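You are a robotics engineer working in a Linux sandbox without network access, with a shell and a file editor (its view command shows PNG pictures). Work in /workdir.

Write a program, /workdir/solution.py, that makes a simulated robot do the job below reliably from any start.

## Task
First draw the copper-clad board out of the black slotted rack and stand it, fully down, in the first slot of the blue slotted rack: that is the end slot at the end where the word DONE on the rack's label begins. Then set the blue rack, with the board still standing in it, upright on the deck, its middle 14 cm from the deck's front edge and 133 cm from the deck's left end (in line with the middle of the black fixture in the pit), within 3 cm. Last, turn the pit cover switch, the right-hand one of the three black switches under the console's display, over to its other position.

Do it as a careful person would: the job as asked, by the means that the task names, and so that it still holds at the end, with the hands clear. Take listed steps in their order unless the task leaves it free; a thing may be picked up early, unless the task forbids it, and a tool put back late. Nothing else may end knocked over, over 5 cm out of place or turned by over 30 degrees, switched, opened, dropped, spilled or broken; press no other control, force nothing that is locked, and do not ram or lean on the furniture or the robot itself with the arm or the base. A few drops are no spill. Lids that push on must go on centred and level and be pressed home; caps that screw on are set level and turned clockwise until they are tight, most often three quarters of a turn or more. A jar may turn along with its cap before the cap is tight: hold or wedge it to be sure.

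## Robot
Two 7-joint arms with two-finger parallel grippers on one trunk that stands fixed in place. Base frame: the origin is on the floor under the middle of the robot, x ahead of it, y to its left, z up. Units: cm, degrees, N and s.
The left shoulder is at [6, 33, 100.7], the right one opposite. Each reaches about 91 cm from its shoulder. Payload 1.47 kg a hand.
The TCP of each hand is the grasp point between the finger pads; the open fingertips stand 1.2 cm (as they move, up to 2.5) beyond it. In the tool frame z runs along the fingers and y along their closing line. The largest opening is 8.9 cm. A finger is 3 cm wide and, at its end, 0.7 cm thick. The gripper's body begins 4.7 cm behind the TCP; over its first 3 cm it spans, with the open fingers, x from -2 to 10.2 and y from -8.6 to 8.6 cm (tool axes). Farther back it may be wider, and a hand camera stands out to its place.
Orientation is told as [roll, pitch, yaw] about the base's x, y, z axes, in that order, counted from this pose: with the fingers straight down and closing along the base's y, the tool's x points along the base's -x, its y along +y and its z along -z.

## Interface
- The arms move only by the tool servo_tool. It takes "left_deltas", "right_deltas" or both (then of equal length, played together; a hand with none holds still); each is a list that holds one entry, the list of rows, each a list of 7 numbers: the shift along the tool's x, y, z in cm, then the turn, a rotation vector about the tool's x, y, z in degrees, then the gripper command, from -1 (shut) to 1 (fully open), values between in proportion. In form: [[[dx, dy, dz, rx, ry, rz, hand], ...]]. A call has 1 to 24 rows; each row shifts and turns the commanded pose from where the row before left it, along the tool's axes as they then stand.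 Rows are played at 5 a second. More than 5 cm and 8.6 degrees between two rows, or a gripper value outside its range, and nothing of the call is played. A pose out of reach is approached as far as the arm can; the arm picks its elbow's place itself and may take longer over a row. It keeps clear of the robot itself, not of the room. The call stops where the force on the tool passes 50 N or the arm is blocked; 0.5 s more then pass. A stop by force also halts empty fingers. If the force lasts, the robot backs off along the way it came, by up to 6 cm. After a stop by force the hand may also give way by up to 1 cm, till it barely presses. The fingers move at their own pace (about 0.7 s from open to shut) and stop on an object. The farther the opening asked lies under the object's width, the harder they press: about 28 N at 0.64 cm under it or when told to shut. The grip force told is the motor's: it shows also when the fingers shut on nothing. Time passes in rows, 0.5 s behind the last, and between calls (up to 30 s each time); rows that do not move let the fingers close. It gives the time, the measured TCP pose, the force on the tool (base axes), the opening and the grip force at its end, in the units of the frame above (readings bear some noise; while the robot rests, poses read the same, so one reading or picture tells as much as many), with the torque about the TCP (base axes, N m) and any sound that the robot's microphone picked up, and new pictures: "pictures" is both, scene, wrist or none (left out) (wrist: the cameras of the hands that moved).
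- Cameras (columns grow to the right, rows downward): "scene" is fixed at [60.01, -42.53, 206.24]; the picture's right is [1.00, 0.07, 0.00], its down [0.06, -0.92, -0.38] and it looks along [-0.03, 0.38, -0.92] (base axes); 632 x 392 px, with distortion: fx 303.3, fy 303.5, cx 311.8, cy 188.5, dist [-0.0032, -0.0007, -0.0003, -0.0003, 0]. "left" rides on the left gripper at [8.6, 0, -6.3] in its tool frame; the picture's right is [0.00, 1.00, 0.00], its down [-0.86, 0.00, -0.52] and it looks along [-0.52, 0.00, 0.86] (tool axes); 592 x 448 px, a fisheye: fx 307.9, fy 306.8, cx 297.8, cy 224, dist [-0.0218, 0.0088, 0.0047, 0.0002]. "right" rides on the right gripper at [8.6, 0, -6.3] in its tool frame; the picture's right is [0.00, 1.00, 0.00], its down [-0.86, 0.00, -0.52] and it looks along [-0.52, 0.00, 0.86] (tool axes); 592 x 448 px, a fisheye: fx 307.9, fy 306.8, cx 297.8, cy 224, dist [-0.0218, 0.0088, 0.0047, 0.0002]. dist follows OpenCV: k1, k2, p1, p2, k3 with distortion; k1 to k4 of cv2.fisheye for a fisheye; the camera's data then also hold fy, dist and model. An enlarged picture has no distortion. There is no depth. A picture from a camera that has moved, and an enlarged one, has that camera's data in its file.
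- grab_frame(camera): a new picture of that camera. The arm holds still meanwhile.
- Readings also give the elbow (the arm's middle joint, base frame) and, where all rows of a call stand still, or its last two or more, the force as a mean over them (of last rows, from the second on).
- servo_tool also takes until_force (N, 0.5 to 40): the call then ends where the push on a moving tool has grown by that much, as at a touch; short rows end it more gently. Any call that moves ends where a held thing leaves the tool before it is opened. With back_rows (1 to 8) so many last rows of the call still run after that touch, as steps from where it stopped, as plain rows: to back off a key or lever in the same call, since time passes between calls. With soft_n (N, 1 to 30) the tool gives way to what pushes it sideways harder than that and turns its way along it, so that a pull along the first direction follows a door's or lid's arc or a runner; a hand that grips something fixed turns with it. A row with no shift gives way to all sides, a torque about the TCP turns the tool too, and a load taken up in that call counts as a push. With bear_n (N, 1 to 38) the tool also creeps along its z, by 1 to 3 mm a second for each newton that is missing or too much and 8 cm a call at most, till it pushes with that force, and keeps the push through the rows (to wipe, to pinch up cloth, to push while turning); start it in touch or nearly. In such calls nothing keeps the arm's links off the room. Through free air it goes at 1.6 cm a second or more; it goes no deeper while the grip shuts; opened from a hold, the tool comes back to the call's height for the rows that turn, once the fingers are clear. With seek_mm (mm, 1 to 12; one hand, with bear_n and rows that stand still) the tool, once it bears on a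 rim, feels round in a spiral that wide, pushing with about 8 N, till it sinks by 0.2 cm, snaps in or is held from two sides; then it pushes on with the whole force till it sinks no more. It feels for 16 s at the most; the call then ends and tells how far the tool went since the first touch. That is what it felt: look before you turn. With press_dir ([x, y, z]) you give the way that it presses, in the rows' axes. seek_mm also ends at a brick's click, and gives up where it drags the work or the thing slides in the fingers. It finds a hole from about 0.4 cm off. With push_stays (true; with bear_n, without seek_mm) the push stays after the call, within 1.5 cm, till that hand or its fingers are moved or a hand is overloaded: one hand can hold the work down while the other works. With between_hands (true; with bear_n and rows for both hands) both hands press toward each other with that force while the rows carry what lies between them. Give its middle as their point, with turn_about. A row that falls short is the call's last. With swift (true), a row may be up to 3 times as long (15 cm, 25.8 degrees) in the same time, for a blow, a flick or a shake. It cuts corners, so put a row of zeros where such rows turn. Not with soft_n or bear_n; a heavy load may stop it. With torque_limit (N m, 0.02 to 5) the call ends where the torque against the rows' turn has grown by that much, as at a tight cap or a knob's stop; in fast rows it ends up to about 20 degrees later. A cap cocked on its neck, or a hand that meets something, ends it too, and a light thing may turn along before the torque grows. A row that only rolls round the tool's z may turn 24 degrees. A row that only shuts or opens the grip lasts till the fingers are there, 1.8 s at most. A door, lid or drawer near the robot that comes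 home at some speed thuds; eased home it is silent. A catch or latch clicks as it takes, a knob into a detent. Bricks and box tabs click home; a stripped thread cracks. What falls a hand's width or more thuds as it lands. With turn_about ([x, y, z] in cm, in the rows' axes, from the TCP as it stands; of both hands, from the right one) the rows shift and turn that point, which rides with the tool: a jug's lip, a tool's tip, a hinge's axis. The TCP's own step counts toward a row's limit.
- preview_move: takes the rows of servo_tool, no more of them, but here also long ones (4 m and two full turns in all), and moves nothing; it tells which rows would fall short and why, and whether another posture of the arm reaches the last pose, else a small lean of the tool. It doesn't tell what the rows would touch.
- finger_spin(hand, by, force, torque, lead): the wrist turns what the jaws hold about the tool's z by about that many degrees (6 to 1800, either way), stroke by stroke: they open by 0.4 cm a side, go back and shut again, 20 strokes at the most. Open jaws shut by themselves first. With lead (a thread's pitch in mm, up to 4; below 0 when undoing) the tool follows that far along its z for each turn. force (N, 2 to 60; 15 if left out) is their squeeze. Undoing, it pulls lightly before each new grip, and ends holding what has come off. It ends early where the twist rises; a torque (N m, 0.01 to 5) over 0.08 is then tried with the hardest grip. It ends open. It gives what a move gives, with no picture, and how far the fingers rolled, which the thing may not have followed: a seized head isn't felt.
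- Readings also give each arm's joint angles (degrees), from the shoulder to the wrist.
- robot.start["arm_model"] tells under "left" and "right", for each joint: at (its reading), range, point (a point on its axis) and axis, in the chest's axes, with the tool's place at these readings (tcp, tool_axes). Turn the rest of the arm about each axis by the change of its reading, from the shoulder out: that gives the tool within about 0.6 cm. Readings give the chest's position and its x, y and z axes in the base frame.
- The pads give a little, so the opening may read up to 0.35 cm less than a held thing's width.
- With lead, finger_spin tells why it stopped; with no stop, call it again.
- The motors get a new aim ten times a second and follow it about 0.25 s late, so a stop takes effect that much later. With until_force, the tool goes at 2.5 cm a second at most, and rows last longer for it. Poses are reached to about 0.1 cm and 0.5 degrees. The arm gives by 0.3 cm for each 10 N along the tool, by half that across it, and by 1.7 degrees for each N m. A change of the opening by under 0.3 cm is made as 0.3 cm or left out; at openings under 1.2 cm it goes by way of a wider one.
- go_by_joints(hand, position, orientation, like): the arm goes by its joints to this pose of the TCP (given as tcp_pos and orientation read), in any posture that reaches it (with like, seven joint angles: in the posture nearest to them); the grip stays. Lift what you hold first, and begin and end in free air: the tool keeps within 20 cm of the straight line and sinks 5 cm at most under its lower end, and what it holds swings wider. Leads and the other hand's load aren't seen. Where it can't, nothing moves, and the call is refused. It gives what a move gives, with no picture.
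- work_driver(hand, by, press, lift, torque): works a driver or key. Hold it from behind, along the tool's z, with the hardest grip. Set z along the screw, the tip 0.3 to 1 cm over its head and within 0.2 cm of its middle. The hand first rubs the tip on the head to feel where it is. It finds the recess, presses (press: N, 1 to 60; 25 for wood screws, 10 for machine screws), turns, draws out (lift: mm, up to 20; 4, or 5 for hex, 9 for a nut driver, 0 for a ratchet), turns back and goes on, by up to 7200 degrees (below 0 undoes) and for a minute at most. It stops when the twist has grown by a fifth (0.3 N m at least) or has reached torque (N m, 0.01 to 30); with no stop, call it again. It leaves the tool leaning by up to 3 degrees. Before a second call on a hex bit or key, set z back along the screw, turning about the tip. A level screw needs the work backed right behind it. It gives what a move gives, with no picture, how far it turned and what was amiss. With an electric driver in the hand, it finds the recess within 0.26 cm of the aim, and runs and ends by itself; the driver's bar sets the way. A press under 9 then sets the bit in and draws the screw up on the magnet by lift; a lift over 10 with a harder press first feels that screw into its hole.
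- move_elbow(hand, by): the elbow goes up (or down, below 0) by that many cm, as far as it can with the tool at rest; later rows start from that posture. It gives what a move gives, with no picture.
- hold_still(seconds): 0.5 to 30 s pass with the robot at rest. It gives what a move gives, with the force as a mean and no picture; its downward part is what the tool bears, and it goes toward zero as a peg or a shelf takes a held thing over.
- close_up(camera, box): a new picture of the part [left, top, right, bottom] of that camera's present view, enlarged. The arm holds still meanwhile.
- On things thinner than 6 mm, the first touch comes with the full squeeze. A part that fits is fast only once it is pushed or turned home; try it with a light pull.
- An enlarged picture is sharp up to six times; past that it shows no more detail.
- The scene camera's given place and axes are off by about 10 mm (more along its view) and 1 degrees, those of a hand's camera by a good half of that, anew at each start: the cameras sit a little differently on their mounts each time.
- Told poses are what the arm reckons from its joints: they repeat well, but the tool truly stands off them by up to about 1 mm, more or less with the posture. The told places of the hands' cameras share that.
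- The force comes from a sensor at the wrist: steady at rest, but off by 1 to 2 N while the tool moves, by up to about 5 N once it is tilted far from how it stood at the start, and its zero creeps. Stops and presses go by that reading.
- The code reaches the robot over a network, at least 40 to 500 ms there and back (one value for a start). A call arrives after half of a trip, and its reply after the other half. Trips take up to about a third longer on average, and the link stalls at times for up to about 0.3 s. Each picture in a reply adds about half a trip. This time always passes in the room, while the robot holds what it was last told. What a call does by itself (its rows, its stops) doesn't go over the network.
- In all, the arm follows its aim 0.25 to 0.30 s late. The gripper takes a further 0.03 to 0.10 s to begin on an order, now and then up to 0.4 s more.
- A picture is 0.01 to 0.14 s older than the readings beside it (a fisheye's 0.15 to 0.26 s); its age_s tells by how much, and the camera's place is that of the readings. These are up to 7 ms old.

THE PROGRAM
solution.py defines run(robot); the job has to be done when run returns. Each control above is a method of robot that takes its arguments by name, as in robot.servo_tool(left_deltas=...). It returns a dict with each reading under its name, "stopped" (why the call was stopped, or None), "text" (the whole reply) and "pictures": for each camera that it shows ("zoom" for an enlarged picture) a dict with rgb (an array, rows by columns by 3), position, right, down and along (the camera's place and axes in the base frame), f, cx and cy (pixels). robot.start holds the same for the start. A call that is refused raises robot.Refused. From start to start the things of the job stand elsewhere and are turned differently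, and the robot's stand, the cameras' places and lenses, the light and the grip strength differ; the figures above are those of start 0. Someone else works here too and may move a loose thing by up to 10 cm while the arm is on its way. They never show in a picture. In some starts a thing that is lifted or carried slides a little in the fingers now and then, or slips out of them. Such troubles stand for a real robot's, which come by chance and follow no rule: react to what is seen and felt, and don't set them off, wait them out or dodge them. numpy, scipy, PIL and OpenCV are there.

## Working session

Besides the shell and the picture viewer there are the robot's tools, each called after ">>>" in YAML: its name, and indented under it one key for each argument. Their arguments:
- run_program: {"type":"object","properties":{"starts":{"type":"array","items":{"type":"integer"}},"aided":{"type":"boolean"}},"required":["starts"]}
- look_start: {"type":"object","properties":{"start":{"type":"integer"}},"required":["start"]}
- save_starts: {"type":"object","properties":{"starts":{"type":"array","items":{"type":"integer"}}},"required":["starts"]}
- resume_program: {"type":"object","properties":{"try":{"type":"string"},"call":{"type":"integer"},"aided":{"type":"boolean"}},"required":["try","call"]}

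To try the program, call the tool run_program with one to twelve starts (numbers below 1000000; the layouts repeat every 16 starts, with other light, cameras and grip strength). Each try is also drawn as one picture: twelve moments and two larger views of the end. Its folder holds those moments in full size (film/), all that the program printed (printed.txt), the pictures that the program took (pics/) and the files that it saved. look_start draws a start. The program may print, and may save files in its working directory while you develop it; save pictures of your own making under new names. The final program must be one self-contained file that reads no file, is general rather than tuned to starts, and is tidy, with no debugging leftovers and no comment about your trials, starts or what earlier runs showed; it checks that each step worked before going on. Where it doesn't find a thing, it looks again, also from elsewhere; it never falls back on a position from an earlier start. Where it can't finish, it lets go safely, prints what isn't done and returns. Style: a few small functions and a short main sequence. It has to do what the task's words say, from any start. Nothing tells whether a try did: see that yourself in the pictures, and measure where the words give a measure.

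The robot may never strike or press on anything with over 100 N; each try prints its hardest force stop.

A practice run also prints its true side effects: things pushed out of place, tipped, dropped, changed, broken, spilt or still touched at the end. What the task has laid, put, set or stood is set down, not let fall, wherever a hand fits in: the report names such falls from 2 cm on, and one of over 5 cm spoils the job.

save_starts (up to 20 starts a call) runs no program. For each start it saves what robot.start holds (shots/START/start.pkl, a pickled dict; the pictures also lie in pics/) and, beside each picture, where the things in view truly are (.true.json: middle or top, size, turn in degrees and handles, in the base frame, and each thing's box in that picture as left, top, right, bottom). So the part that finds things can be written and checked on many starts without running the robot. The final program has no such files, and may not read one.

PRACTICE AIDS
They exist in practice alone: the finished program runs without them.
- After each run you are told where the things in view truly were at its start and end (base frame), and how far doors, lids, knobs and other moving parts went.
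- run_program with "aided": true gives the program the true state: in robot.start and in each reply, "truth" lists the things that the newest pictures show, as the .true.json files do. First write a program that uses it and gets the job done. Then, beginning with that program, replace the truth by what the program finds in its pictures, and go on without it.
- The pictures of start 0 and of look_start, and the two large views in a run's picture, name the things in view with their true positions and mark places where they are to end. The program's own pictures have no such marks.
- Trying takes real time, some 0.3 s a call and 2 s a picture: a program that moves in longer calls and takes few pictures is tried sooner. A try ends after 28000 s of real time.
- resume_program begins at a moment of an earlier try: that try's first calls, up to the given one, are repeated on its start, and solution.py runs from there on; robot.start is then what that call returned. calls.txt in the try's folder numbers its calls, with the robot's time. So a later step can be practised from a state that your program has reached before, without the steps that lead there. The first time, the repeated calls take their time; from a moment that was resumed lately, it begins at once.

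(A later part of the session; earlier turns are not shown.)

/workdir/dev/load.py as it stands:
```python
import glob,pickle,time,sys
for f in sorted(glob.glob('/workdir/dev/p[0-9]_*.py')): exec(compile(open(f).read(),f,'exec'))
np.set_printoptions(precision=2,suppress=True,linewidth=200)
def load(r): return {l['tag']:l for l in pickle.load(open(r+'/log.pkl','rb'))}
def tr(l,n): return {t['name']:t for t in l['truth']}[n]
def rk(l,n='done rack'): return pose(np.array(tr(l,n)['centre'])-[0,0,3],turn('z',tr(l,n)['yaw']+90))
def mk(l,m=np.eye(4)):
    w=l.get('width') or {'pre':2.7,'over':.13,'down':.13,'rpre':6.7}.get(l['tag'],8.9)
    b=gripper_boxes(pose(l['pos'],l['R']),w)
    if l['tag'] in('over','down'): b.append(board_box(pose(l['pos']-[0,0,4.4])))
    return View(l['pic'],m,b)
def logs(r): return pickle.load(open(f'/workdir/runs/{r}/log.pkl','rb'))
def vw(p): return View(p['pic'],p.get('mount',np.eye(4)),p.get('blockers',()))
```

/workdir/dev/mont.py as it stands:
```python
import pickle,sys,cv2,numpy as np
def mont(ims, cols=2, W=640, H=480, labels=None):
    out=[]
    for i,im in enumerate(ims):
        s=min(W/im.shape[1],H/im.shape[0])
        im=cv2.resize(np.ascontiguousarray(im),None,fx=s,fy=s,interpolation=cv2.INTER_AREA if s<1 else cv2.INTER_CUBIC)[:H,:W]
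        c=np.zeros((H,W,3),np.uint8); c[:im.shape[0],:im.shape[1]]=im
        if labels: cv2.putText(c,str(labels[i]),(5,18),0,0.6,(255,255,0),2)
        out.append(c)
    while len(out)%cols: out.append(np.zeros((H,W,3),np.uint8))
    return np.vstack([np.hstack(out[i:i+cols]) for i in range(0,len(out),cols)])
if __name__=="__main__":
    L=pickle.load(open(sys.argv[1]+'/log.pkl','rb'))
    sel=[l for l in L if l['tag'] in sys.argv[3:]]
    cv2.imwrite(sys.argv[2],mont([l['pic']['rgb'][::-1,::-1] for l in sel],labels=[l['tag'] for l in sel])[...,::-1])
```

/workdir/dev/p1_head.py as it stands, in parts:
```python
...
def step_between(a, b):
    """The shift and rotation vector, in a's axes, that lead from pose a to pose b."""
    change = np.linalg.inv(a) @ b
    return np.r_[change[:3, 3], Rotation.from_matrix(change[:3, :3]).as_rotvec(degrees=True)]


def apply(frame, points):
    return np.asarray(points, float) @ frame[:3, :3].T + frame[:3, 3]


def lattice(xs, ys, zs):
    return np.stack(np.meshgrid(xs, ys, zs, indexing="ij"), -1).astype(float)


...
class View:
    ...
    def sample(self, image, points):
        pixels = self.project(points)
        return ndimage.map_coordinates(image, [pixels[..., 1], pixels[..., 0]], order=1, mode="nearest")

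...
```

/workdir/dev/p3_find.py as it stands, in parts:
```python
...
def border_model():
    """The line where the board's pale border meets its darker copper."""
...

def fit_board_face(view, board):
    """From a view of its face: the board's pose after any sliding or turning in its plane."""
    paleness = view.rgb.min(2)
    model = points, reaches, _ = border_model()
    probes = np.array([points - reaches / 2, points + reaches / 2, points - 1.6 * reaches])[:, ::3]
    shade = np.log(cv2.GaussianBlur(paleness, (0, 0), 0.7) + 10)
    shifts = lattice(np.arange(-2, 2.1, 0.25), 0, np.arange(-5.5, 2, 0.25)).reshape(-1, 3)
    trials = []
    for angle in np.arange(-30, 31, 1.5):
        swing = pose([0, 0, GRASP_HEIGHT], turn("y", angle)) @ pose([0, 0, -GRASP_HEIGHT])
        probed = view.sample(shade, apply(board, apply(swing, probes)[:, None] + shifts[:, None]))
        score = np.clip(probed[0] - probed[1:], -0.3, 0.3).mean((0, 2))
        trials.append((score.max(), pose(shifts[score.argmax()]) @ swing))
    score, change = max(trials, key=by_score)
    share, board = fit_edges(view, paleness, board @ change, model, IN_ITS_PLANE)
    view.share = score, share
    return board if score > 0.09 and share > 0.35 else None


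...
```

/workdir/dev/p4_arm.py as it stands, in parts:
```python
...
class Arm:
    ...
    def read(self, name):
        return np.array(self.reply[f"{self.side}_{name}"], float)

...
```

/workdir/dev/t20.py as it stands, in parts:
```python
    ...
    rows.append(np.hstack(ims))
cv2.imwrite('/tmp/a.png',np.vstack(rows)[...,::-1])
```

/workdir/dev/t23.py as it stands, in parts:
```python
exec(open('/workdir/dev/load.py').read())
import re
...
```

```bash
cd /workdir && cat > dev/t24.py <<'E'
exec(open('/workdir/dev/load.py').read())
sys.path.insert(0,'/workdir/dev')
from mont import mont
ims=[];lab=[]
for a in sys.argv[1:]:
    r,tags=a.split(':'); P=logs(r)
    for t in tags.split(','):
        p=P[int(t)]; v=vw(p); b=[c for c in p['calls'] if c[0]=='fit_board_face'][0][1][0]
        f=fit_board_face(v,b); print(r,t,v.share,step_between(b,f))
        g=apply(f,lattice(np.arange(-11,11,.04),0,np.arange(8.4,-8.4,-.04))[:,0].swapaxes(0,1))
        im=np.stack([v.sample(v.rgb[...,k],g) for k in range(3)],-1).astype(np.uint8).copy()
        for q in border_model()[0]: cv2.circle(im,(int((q[0]+11)*25),int((8.4-q[2])*25)),2,(255,0,0),-1)
        ims.append(im); lab.append(r[4:]+' V'+t)
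cv2.imwrite('/tmp/a.png',mont(ims,min(3,len(ims)),440,336,lab)[...,::-1])
E
python3 dev/t24.py 015_start411:21,26,27
python3 - <<'E'
import re,glob
for r in sorted(glob.glob('/workdir/runs/01[0-5]*')):
    t=open(r+'/full.txt').read()
    try:
        z=lambda l: float(re.search(r't=\S+ \[(.*?)\]',l).group(1).split()[2])
        a=[l for l in t.split('= take_board')[0].split('\n') if 'servo_tool left' in l][-1]
        b=[l for l in t.split('= insert_board')[0].split('\n') if 'servo_tool left' in l][-1]
        print(r.split('start')[1],'%.1f'%(z(b)-z(a)),end='; ')
    except Exception as e: pass
E
```

```text
015_start411 21 (np.float32(0.18118332), np.float64(0.609375)) [-0.07 -0.    0.03  0.    0.3   0.  ]
015_start411 26 (np.float32(0.17757623), np.float64(0.703125)) [-0.1   0.    0.01 -0.    0.31 -0.  ]
015_start411 27 (np.float32(0.21289338), np.float64(0.609375)) [ 0.05 -0.    0.36  0.    0.4   0.  ]
0 12.9; 10 0.0; 2 -0.0; 5 1.4; 0 0.0; 10 -0.0; 12 0.0; 101 -0.0; 102 2.2; 103 0.6; 104 -0.0; 105 0.0; 106 0.0; 107 0.0; 108 0.0; 109 0.0; 110 0.8; 111 0.0; 112 4.9; 208 0.6; 209 -0.0; 210 0.0; 211 0.0; 212 0.5; 213 -0.0; 214 -0.0; 215 0.0; 216 0.2; 217 0.0; 218 -0.0; 219 0.0; 304 5.0; 305 -0.0; 306 1.5; 307 10.8; 309 0.0; 311 0.1; 314 -0.0; 315 10.7; 410 -0.0; 411 0.0; 412 0.0; 413 0.4; 414 -0.0; 415 0.0; 416 1.4; 417 0.0; 418 0.9; 419 0.0; 420 0.0; 421 0.0; 
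```

View /tmp/a.png

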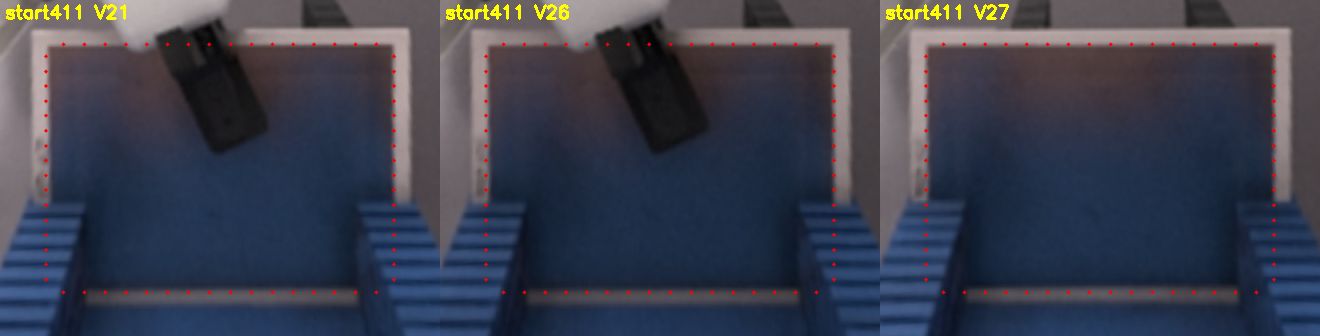

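```bash
cd /workdir/dev && cat p1_head.py p4_arm.py p5_steps.py && cat build.sh
```

```text
"""Move the board to the DONE rack, set that rack before the pit, turn the pit cover switch.

Lengths are in cm and angles in degrees; poses are 4x4 matrices in the base frame.
A rack's frame lies on the deck under its middle, x along the slots and away from the robot.
The board's frame lies in its middle, x along its long side and y across its faces.
"""
import itertools
import operator

import cv2
import numpy as np
from scipy import ndimage
from scipy.optimize import least_squares
from scipy.spatial.transform import Rotation

RACK_TOP, RACK_FLOOR, RACK_WALL = 6.0, 0.7, 10.3
COMB_IN, COMB_OUT = 6.8, 9.8
SLOTS, SLOT_HALF = np.arange(-7.5, 8), 0.15
FIRST_SLOT, OTHER_SLOTS = SLOTS[-1], SLOTS[:-1]  # with the label toward the robot, DONE begins at the left
BOARD_HALF, BOARD_THICKNESS, BORDER = np.array([9.5, 6.9]), 0.13, np.array([0.8, 0.7])
SEATED, GRASP_HEIGHT, CLEARANCE = RACK_FLOOR + BOARD_HALF[1], 4.2, 2.0
GOAL_FROM_FRONT, GOAL_FROM_LEFT = 14.0, 133.0
HAND_CAMERA = np.array([8.6, 0.0, -6.3])
SHOULDERS = {"left": np.array([6, 33, 100.7]), "right": np.array([6, -33, 100.7])}
WRIST, WRIST_REACH = np.array([0, 0, -24.7]), 69.0
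STRIPE_ABOVE_AXIS = 1.0
UPRIGHT, IN_ITS_PLANE, ANY_POSE = [0, 1, 2, 5], [0, 2, 4], [0, 1, 2, 3, 4, 5]
by_score = operator.itemgetter(0)


class Failed(Exception):
    """A step could not be done."""


class EmptyHanded(Failed):
    """The fingers missed the board, or lost it."""


# ---------------------------------------------------------------- geometry

def turn(axes, *angles):
    return Rotation.from_euler(axes, np.squeeze(angles), degrees=True).as_matrix()


def attitude(roll, pitch, yaw):
    return turn("xyz", roll, pitch, yaw) @ np.diag([-1.0, 1.0, -1.0])


def pose(place=(0, 0, 0), axes=np.eye(3)):
    matrix = np.eye(4)
    matrix[:3, :3], matrix[:3, 3] = axes, place
    return matrix


def twist(step):
    """The pose made of a shift and a rotation vector."""
    return pose(step[:3], Rotation.from_rotvec(step[3:], degrees=True).as_matrix())


def step_between(a, b):
    """The shift and rotation vector, in a's axes, that lead from pose a to pose b."""
    change = np.linalg.inv(a) @ b
    return np.r_[change[:3, 3], Rotation.from_matrix(change[:3, :3]).as_rotvec(degrees=True)]


def apply(frame, points):
    return np.asarray(points, float) @ frame[:3, :3].T + frame[:3, 3]


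def lattice(xs, ys, zs):
    return np.stack(np.meshgrid(xs, ys, zs, indexing="ij"), -1).astype(float)


def raised(frame, by):
    return pose([0, 0, by]) @ frame


def heading(frame):
    return np.degrees(np.arctan2(frame[1, 0], frame[0, 0]))


def levelled(frame):
    return pose(frame[:3, 3], turn("z", heading(frame)))


def distance(a, b):
    return np.linalg.norm(a[:3, 3] - b[:3, 3])


def is_near(a, b, shift, angle):
    offset = abs(step_between(a, b))
    return np.all(offset[:3] < shift) and np.all(offset[3:] < angle)


# ---------------------------------------------------------------- pictures

class View:
    """A picture, its camera, and the boxes (pose, low, high) known to block the sight."""

    def __init__(self, picture, mount=np.eye(4), blockers=()):
        self.picture, self.mount, self.blockers = picture, mount, list(blockers)
        axes = np.column_stack([picture[k] for k in ("right", "down", "along")])
        self.told = pose(picture["position"], Rotation.from_matrix(axes).as_matrix())
        self.focal = np.array([picture["f"], picture.get("fy", picture["f"])])
        self.centre = np.array([picture["cx"], picture["cy"]])
        self.fisheye = picture.get("model") == "fisheye"
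        self.rgb = np.asarray(picture["rgb"], np.float32)
        self.grey = self.rgb.mean(2)
        red, _, blue = cv2.split(cv2.GaussianBlur(self.rgb, (0, 0), 0.8))
        self.blue = ((blue - red) / (blue + red + 20) > 0.22).astype(np.float32)

    @property
    def camera(self):
        return self.told @ self.mount

    def project(self, points):
        local = apply(np.linalg.inv(self.camera), points)
        if not self.fisheye:
            return local[..., :2] / np.maximum(local[..., 2:], 1e-3) * self.focal + self.centre
        radius = np.linalg.norm(local[..., :2], axis=-1, keepdims=True) + 1e-9
        angle = np.arctan2(radius, local[..., 2:])
        bent = angle * np.polyval([*self.picture["dist"][::-1], 1], angle ** 2)
        return local[..., :2] / radius * bent * self.focal + self.centre

    def ray(self, pixel):
        flat = (np.asarray(pixel, float) - self.centre) / self.focal
        if self.fisheye:
            lens = np.asarray(self.picture["dist"], float)
            flat = cv2.fisheye.undistortPoints(flat.reshape(1, 1, 2), np.eye(3), lens).ravel()
        return self.camera[:3, :3] @ np.r_[flat, 1] / np.linalg.norm([*flat, 1])

    def sample(self, image, points):
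        pixels = self.project(points)
        return ndimage.map_coordinates(image, [pixels[..., 1], pixels[..., 0]], order=1, mode="nearest")

    def sees(self, points):
        pixels = self.project(points)
        seen = np.all((pixels > 2) & (pixels < np.array(self.grey.shape[::-1]) - 3), -1)
        for frame, low, high in self.blockers:
            eye = apply(np.linalg.inv(frame), self.camera[:3, 3])
            way = apply(np.linalg.inv(frame), points) - eye + 1e-9
            a, b = (low - eye) / way, (high - eye) / way
            enter, leave = np.minimum(a, b).max(-1), np.maximum(a, b).min(-1)
            seen &= np.maximum(enter, 0) > np.minimum(leave, 1)
        return seen


def gripper_boxes(tool, opening):
    """Boxes round the gripper's body, fingers and finger links."""
    inner, tip = opening / 2 - 0.3, 2.7 - 0.015 * opening ** 2
    boxes = [(tool, [-3, -9, -9], [3, 9, -4.3])]
    for side in (-1, 1):
        boxes.append((tool, [-1.8, side * inner, -5], [1.8, side * (inner + 1.8), tip]))
        boxes.append((tool, [-1.8, side * inner, -5], [1.8, side * (inner + 4.5), -1.5]))
    return boxes


def board_box(board):
    return board, [-9.7, -0.25, -7.1], [9.7, 0.25, 7.1]


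def triangulate(views, pixels):
    """The point nearest to the pixels' rays, and its largest distance from one of them."""
    eyes = [view.camera[:3, 3] for view in views]
    rays = [view.ray(pixel) for view, pixel in zip(views, pixels)]
    across = [np.eye(3) - np.outer(ray, ray) for ray in rays]
    point = np.linalg.lstsq(sum(across), sum(a @ e for a, e in zip(across, eyes)), rcond=None)[0]
    return point, max(np.linalg.norm(a @ (point - e)) for a, e in zip(across, eyes))


def match_edges(view, image, frame, model):
    """Find where the image gets darker across each edge of a flat model.

    The model holds edge points, for each a reach toward its dark side, and the plane's normal.
    Returns the points that were matched, their pixels and the edges' normals in the picture.
    """
    points, reaches, normal = model
    along = np.linspace(-1, 1, 25)
    lines = apply(frame, points[:, None] + reaches[:, None] * along[:, None])
    profile = view.sample(cv2.GaussianBlur(image, (0, 0), 0.6), lines)
    fall = -ndimage.gaussian_filter1d(profile, 1.5, order=1, mode="nearest")
    rows, peak = np.arange(len(points)), fall[:, 1:-1].argmax(1) + 1
    before, top, after = (fall[rows, peak + k] for k in (-1, 0, 1))
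    good = view.sees(lines).all(1) & (abs(peak - 12) < 10) & (top > 0.005 * profile.mean(1))
    shift = along[peak] + (after - before) / (2 * top - before - after + 1e-6) / 24
    found = (points + reaches * shift[:, None])[good]
    pixels = view.project(apply(frame, found))
    tangents = view.project(apply(frame, found + np.cross(normal, reaches[good]))) - pixels
    normals = tangents[:, ::-1] * [1, -1] / np.linalg.norm(tangents, axis=1, keepdims=True)
    return points[good], pixels, normals


def edge_errors(view, frame, matches):
    points, pixels, normals = matches
    return ((view.project(apply(frame, points)) - pixels) * normals).sum(1)


def fit_edges(view, image, frame, model, free):
    """Refine the free parts of a model's pose. Returns the share of edges that agree, and it."""
    basis = np.eye(6)[free]
    for _ in range(3):
        matches = match_edges(view, image, frame, model)
        if len(matches[0]) < 20:
            return 0.0, frame
        fit = least_squares(lambda x: edge_errors(view, frame @ twist(x @ basis), matches),
                            np.zeros(len(free)), loss="soft_l1", f_scale=0.3)
        frame = frame @ twist(fit.x @ basis)
    tolerance = 0.003 * view.focal[0]
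    return np.sum(abs(fit.fun) < tolerance) / max(view.sees(apply(frame, model[0])).sum(), 40), frame


# ---------------------------------------------------------------- the arms

class Arm:
    """One arm: its last readings, the pose it was last told, its camera's seat and its hold."""

    def __init__(self, robot, side):
        self.robot, self.side, self.reply = robot, side, robot.start
        self.aim, self.grip, self.mount, self.hold = self.tool, 1.0, np.eye(4), np.eye(4)

    def read(self, name):
        return np.array(self.reply[f"{self.side}_{name}"], float)

    @property
    def tool(self):
        return pose(self.read("tcp_pos"), attitude(*self.read("orientation")))

    @property
    def load(self):
        """The pose of the thing in the hand."""
        return self.tool @ self.hold

    @load.setter
    def load(self, seen):
        self.hold = np.linalg.inv(self.tool) @ seen

    def play(self, steps, **options):
        rows = [[*map(float, step), self.grip] for step in steps]
        self.reply = self.robot.servo_tool(**{f"{self.side}_deltas": [rows]}, **options)
        return not self.reply["stopped"]

    def set_grip(self, grip):
        self.grip = grip
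        self.play(np.zeros((2, 6)))

    def move(self, goal, pace=3.5, spin=7.0, **options):
        """Go straight to a pose, `pace` cm and `spin` degrees a row. False if stopped on the way."""
        way = step_between(self.aim, goal)
        count = int(max(np.linalg.norm(way[:3]) / pace, np.linalg.norm(way[3:]) / spin)) + 1
        stations = [twist(way * share) for share in [*np.linspace(0, 1, count + 1), 1, 1]]
        steps = [step_between(a, b) for a, b in zip(stations, stations[1:])]
        arrived = all(self.play(steps[k:k + 24], **options) for k in range(0, len(steps), 24))
        self.aim = goal if arrived and distance(goal, self.tool) < 0.6 else self.tool
        return arrived

    def swing(self, goal, posture):
        """Go to a pose by the joints, in the posture nearest to the given one."""
        angles = Rotation.from_matrix(goal[:3, :3] @ attitude(0, 0, 0)).as_euler("xyz", degrees=True)
        self.reply = self.robot.go_by_joints(hand=self.side, position=goal[:3, 3].tolist(),
                                             orientation=angles.tolist(), like=posture)
        self.aim = self.tool

    def within_reach(self, goal):
        """A pose drawn toward the shoulder as far as is needed to reach it."""
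        stretch = apply(goal, WRIST) - SHOULDERS[self.side]
        return pose(stretch * min(WRIST_REACH / np.linalg.norm(stretch) - 1, 0)) @ goal

    def trim(self, goal, point):
        """Bring the measured pose as near to a goal as the joints allow, a given point first."""
        for attempt in range(6):
            slant = Rotation.from_matrix(goal[:3, :3] @ self.tool[:3, :3].T).as_rotvec(degrees=True)
            if attempt > 3 or np.all(abs(slant) < [0.4, 0.5, 0.18]):
                slant[:] = 0
            miss = point - apply(self.tool @ np.linalg.inv(goal), point)
            if not slant.any() and np.all(abs(miss) < [0.12, 0.04, 0.15]):
                return
            self.move(twist([*(point + miss), *slant]) @ pose(-point) @ self.aim)

    def look(self, *blockers):
        picture = self.robot.grab_frame(camera=self.side)["pictures"][self.side]
        return View(picture, self.mount, [*gripper_boxes(self.tool, self.read("width")), *blockers])

    def look_from(self, spot, *blockers):
        if not self.move(self.within_reach(spot)):
            raise Failed(f"the {self.side} arm was stopped: {self.reply['stopped']}")
        return self.look(*blockers)

    def look_closely(self, pixel, radius):
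        box = np.r_[pixel - radius, pixel + radius].clip(0).astype(int).tolist()
        return View(self.robot.close_up(camera=self.side, box=box)["pictures"]["zoom"], self.mount)

    def let_go(self):
        """Set down whatever is held, open, and draw the fingers back."""
        if self.grip == -1:
            self.move(raised(self.aim, -10), 0.2, until_force=6)
            self.set_grip(0.5)
            self.move(self.aim @ pose([0, 0, -8]), 1.0, until_force=6)


# ---------------------------------------------------------------- looking round

def eye(place, axes):
    """The tool pose that puts the hand's camera at a place."""
    return pose(place - axes @ HAND_CAMERA, axes)


LEANING = attitude(0, 25, 180)
LEFT_POSTURE, RIGHT_POSTURE = [30, 10, 0, 95, -15, 55, 35], [-10, -10, 0, 90, 0, 90, 90]
LEFT_READY, RIGHT_READY = pose([42, 15, 122], LEANING), pose([40, -40, 118], attitude(0, -10, 90))
LEFT_SPOTS = [eye([0, 6, 36], LEANING), eye([0, 1, 25], LEANING), eye([0, 3, 28], attitude(0, 25, 145)),
              eye([-9, 8, 29], attitude(0, 40, 165)), eye([-2, 10, 27], turn("x", -15) @ attitude(0, 25, 195))]
WATCHING = eye([0, -23, 27], attitude(0, -35, 90))
RIGHT_SPOTS = [eye([-20, -13, 28], attitude(0, -10, 55)), eye([-3, -12, 25], attitude(0, 0, 90)),
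               eye([3, -15, 27], attitude(0, -8, 110)), WATCHING]


def sight_rack(arm, near, spot, **options):
    """Find the blue rack from a spot in its frame, or from round about. Returns view and rack."""
    for aside in ([0, 0, 0], [-2, 0, 5], [-2, 7, 5], [-2, -7, 5]):
        view = arm.look_from(levelled(near) @ pose(aside) @ spot)
        rack = find_rack(view, near, **options)
        if rack is not None:
            return view, rack
    raise Failed("the blue rack is not where it was seen")


def search_blue_rack(robot, left, right):
    """The blue rack's rough pose: from the scene camera, else from the left hand passing over."""
    right.swing(RIGHT_READY, RIGHT_POSTURE)
    left.swing(LEFT_READY, LEFT_POSTURE)
    rack = glimpse_blue_rack(robot)
    for y in (-5, 15, -20, 40):
        if rack is not None:
            break
        view = left.look_from(eye([55, y, 124], LEANING))
        rack = find_rack(view, pose(view.camera[:3, 3] - [0, 0, 38]), free=ANY_POSE)
    if rack is None:
        raise Failed("the blue rack was not found")
    return levelled(sight_rack(left, rack, LEFT_SPOTS[0], free=ANY_POSE)[1])


def calibrate(arm, rack, spots):
    """Measure the camera's seat on the hand against the blue rack. Returns the rack's pose."""
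    for _ in range(3):
        views, sightings = zip(*(sight_rack(arm, rack, spot, free=ANY_POSE) for spot in spots))
        mount, rack, error = solve_mount(views, sightings)
        if error < 0.8:
            arm.mount = mount
            return rack
        rack = levelled(sightings[-1])
    raise Failed(f"the {arm.side} hand's views of the blue rack disagree")


def survey_deck(left, rack):
    """The frame of the deck's front left corner, from views ahead of the robot and to its left."""
    for back, ys in ((15, (5, 72)), (19, (12, 84)), (11, (0, 58)), (23, (18, 76))):
        views = []
        for y in ys:
            left.swing(left.within_reach(pose([rack[0, 3] - back, y, rack[2, 3] + 32], LEANING)), LEFT_POSTURE)
            views.append(left.look_from(left.aim))
        front = find_front_edge(views, rack[2, 3])
        corner = None if front is None else find_deck_corner(views[-1], front)
        if corner is not None:
            left.swing(LEFT_READY, LEFT_POSTURE)
            return corner
    raise Failed("the deck's front left corner was not found")


def look_round(robot, left, right):
    """Returns the blue rack's pose and the frame of the deck's corner."""
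    rack = calibrate(left, search_blue_rack(robot, left, right), LEFT_SPOTS)
    deck = survey_deck(left, rack)
    if not any(label_shows(*sight_rack(right, rack, pose([-back, 0, 0]) @ RIGHT_SPOTS[0], free=ANY_POSE))
               for back in (0, 5)):
        raise Failed("the blue rack's label does not face the robot")
    return calibrate(right, rack, RIGHT_SPOTS), deck


# ---------------------------------------------------------------- the board

BOARD_GRASP, ABOVE_BOARD = pose([0, 0, GRASP_HEIGHT], LEANING), pose([0, 0, 12], LEANING)


def search_black_rack(left, blue_rack, deck):
    for leftward in (27, 42, 20, 57):
        near = pose(blue_rack[:3, 3] + leftward * deck[:3, 1], deck[:3, :3])
        rack = find_rack(left.look_from(near @ eye([4, 0, 33], LEANING)), near, blue=False)
        if rack is not None:
            return rack
    raise Failed("the black rack was not found")


def hover_over_board(left, rack):
    """Look down on the black rack till the board shows right under the hand. Returns rack and slot."""
    guesses = itertools.cycle(SLOTS[::-5])
    slot, left.grip = next(guesses), -0.4
    for _ in range(10):
        board = standing_in(rack, slot)
        view = left.look_from(board @ ABOVE_BOARD, board_box(board))
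        found = find_rack(view, rack, blue=False)
        rack = rack if found is None else found
        view.blockers.pop()
        slot = board_slot(view, rack)
        if slot is None or found is None:
            slot = next(guesses)
        elif distance(board, standing_in(rack, slot)) < 0.5:
            return rack, slot
    raise Failed("no board shows in the black rack")


def take_board(left, board):
    left.move(board @ ABOVE_BOARD)
    if not left.move(board @ BOARD_GRASP, 0.5, until_force=4):
        raise EmptyHanded
    left.set_grip(-1)
    if not BOARD_THICKNESS / 2 < left.read("width") < 3 * BOARD_THICKNESS:
        raise EmptyHanded
    left.hold = np.linalg.inv(BOARD_GRASP)


def sight_board(right, rack, expected):
    """The board's pose as the right hand's camera sees it against the blue rack, or None."""
    spot = right.aim
    for aside in ([0, 0, 0], [-4, -1, 0], [0, -2, 3], [0, 0, 0]):
        view = right.look_from(pose(aside) @ spot)
        share, seen = fit_edges(view, teeth_image(view, True), rack, teeth_model(OTHER_SLOTS), UPRIGHT)
        if share > 0.6 and is_near(rack, seen, [0.8, 0.5, 0.8], 2):
            view.told = rack @ np.linalg.inv(seen) @ view.told
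        board = fit_board_face(view, expected)
        if board is not None:
            return board
    return None


def check_hold(left, right, rack):
    """See how the board now sits in the left hand."""
    if left.read("width") < BOARD_THICKNESS / 2:
        raise EmptyHanded
    board = sight_board(right, rack, left.load)
    if board is None:
        raise Failed("the board does not show in the hand")
    left.load = board


def draw_up(left, right, rack):
    """Raise the board till it is seen to be clear of the racks' teeth."""
    height = rack[2, 3] + RACK_TOP + CLEARANCE
    for _ in range(5):
        left.move(raised(left.aim, height - lowest_corner(left.load)), 0.6)
        check_hold(left, right, rack)
        if lowest_corner(left.load) > height - 0.6:
            return
    raise Failed("the board does not come out of its slot")


def inspect(left, right, rack):
    """Check the hold on the board with both hands' cameras. Returns the blue rack as it stands now."""
    view = left.look(board_box(left.load))
    left.load = fit_board_edge(view, left.load)
    found = find_rack(view, rack)
    rack = sight_rack(right, rack, WATCHING)[1] if found is None else found
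    spot = rack @ WATCHING
    if distance(right.aim, spot) > 1 and distance(left.aim, spot) > 19:
        right.move(spot)
    check_hold(left, right, rack)
    return rack


def over_slot(left, rack, slot, gap=CLEARANCE):
    """The tool pose that holds the board's foot a gap above a slot's mouth."""
    return rack @ pose([0, slot, RACK_TOP + gap + BOARD_HALF[1]]) @ np.linalg.inv(left.hold)


def line_up(left, right, rack):
    """Bring the board above the blue rack's first slot. Returns the rack as seen last."""
    for _ in range(8):
        if not left.move(over_slot(left, rack, FIRST_SLOT), 0.5, 2.0, until_force=2.5):
            draw_up(left, right, rack)
            continue
        rack = inspect(left, right, rack)
        if is_near(left.aim, over_slot(left, rack, FIRST_SLOT), 0.5, 1.2):
            return rack
    raise Failed("the board could not be brought over the slot")


def feel_for_slot(left, rack, slot):
    """Dip the board's foot at the slot, and a little to either side, till it meets no tooth."""
    if not left.move(over_slot(left, rack, slot, 0.7), 0.3, until_force=2.5):
        return False
    for y in slot + np.array([0, 0.06, -0.06, 0, 0.12, -0.12, 0.2, -0.2]):
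        left.trim(over_slot(left, rack, y, 0.6), apply(rack, [0, y, RACK_TOP]))
        if left.move(raised(left.aim, -1.4), 0.12, until_force=2.5):
            return True
        left.move(raised(left.aim, 0.6), 0.3)
    return False


def insert_board(left, right, rack):
    """Bring the board over and lower it till it is seen on the slot's floor. Returns the rack."""
    for _ in range(4):
        draw_up(left, right, rack)
        rack = line_up(left, right, rack)
        if feel_for_slot(left, rack, FIRST_SLOT):
            depth = lowest_corner(left.load) - rack[2, 3] - RACK_FLOOR
            left.move(raised(left.aim, -depth - 0.2), 0.3, until_force=4)
            rack = inspect(left, right, rack)
            if is_near(standing_in(rack, FIRST_SLOT), left.load, [0.8, 0.4, 0.5], 2.5):
                return rack
    raise Failed("the board does not go into the slot")


def board_stands(right, rack):
    right.move(rack @ WATCHING)
    board = sight_board(right, rack, standing_in(rack, FIRST_SLOT))
    return board is not None and is_near(standing_in(rack, FIRST_SLOT), board, 1.0, 4)


def move_board(left, right, rack, deck):
    """Returns the blue rack once the board is seen to stand in its slot, free of the hand."""
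    right.move(rack @ WATCHING)
    for _ in range(4):
        home = hover_over_board(left, search_black_rack(left, rack, deck))
        try:
            take_board(left, standing_in(*home))
            rack = insert_board(left, right, rack)
        except EmptyHanded:
            print("The board is not in the hand; looking for it.")
        except Failed:
            if lowest_corner(left.load) > rack[2, 3] + RACK_TOP:
                feel_for_slot(left, *home)
            raise
        left.set_grip(-0.4)
        left.move(raised(left.aim, 8))
        left.grip = 1.0
        left.move(left.within_reach(rack @ pose([-4, 30, 32], LEANING)))
        if board_stands(right, rack):
            return rack
    raise Failed("the fingers keep losing the board")


# ---------------------------------------------------------------- the blue rack

COMB_GRASP, ABOVE_COMB = pose([-8.5, 0.5, 3.7], attitude(0, 0, 90)), pose([-6, -3, 22], attitude(0, 0, 90))


def carry_rack(right, rack, goal):
    """Take the rack by its near comb and carry it low, first out and then along the deck.
    Returns roughly where it was left."""
    right.move(raised(rack @ COMB_GRASP, 13))
    if right.move(rack @ COMB_GRASP, 0.5, until_force=5):
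        right.set_grip(-1)
        if abs(right.read("width") - (RACK_WALL - COMB_IN)) < 0.6:
            right.move(raised(right.aim, 1.5), 0.4)
            for station in (goal @ pose([0, step_between(goal, rack)[1], 0]), goal):
                if not right.move(raised(station, 1.5) @ COMB_GRASP, 0.5, 3.0, until_force=4):
                    break
            rack = levelled(right.aim @ np.linalg.inv(COMB_GRASP))
            right.move(raised(right.aim, -1.6), 0.2, until_force=8)
        right.set_grip(0.5)
    right.move(raised(right.aim, 8), 1.5)
    return raised(rack, goal[2, 3] - rack[2, 3])


def place_rack(right, rack, deck):
    right.grip = 0.5
    for _ in range(8):
        _, rack = sight_rack(right, rack, ABOVE_COMB, slots=OTHER_SLOTS)
        goal = deck @ pose([GOAL_FROM_FRONT, -GOAL_FROM_LEFT, rack[2, 3] - deck[2, 3]])
        if distance(rack, goal) < 1:
            if not board_stands(right, rack):
                raise Failed("the board no longer stands in the blue rack")
            return
        rack = carry_rack(right, rack, goal)
    raise Failed("the blue rack did not get to its place")


# ---------------------------------------------------------------- the switch

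FACING = attitude(0, 73, 180)


def search_switch(left, deck):
    """The right-hand switch's rough place, as a frame with x into the console."""
    views, pixels = [], []
    for y in (18, 6, 28, -4, 40):
        spot = deck @ pose([20, y - deck[1, 3], 30], FACING)
        view = left.look_from(spot)
        pixel = switch_pixel(view, deck)
        if pixel is not None:
            views.append(view)
            pixels.append(pixel)
        if len(views) > 1:
            place, error = triangulate(views[-2:], pixels[-2:])
            if error < 0.5:
                return pose(place, deck[:3, :3])
    raise Failed("the three switches under the display were not found")


def read_switch(left, near):
    """The frame on the front of the switch's bar, on its axis, and the bar's angle."""
    views, stripes = [], []
    for place in ([-13, 7, 3], [-13, -4, 1], [-15, 2, 7], [-17, 0, 0]):
        view = left.look_from(near @ pose(place, FACING))
        radius = 3 * view.focal[0] / distance(view.camera, near)
        zoom = left.look_closely(view.project(near[:3, 3]), radius)
        stripe = stripe_pixels(zoom)
        if stripe is not None:
            views.append(zoom)
            stripes.append(stripe)
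        if len(views) > 1:
            middle, error = triangulate(views[-2:], np.mean(stripes[-2:], axis=1))
            face = pose(middle, near[:3, :3])
            angles = [stripe_angle(*sighting, face) for sighting in zip(views[-2:], stripes[-2:])]
            if error < 0.15 and np.ptp(angles) < 8 and distance(face, near) < 5:
                angle = np.mean(angles)
                return face @ pose(turn("x", angle) @ [0, 0, -STRIPE_ABOVE_AXIS]), angle
    raise Failed("the stripe on the pit cover switch could not be made out")


def turn_switch(left, deck):
    """Turn the switch's bar from its slant to the same slant on the other side of upright."""
    def hand(angle, off):
        return face @ pose([-off, 0, 0], turn("x", angle) @ FACING)

    near = search_switch(left, deck)
    face, angle = read_switch(left, near)
    wanted = -angle
    for _ in range(3):
        left.grip = -0.3
        left.move(hand(angle, 6))
        if left.move(hand(angle, 1.2), 0.4, until_force=6):
            left.set_grip(-1)
            left.move(hand(wanted, 1.2), spin=4.0)
            left.set_grip(-0.3)
        left.move(pose(-7 * face[:3, 0]) @ left.aim, 1.5)
        left.grip = 1.0
        face, angle = read_switch(left, near)
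        if abs(angle - wanted) < 10:
            return
    raise Failed("the pit cover switch did not go over")


# ---------------------------------------------------------------- the job

def run(robot):
    left, right = Arm(robot, "left"), Arm(robot, "right")
    to_do = ["stand the board in the blue rack", "place the blue rack", "turn the pit cover switch"]
    try:
        rack, deck = look_round(robot, left, right)
        rack = move_board(left, right, rack, deck)
        to_do.pop(0)
        place_rack(right, rack, deck)
        to_do.pop(0)
        turn_switch(left, deck)
        print("The job is done.")
    except (Failed, robot.Refused) as reason:
        print(f"Not done: {', '.join(to_do)} ({reason}).")
        left.let_go()
        right.let_go()
#!/bin/bash
# usage: build.sh [debug]
cd /workdir
if [ "$1" = debug ]; then cat dev/p[0-9]_*.py dev/debug.py $2 > solution.py
else cat dev/p[0-9]_*.py | grep -v '^ *view.share = ' > solution.py; fi
python3 -c "import solution" && rm -rf __pycache__ && wc -l solution.py
```

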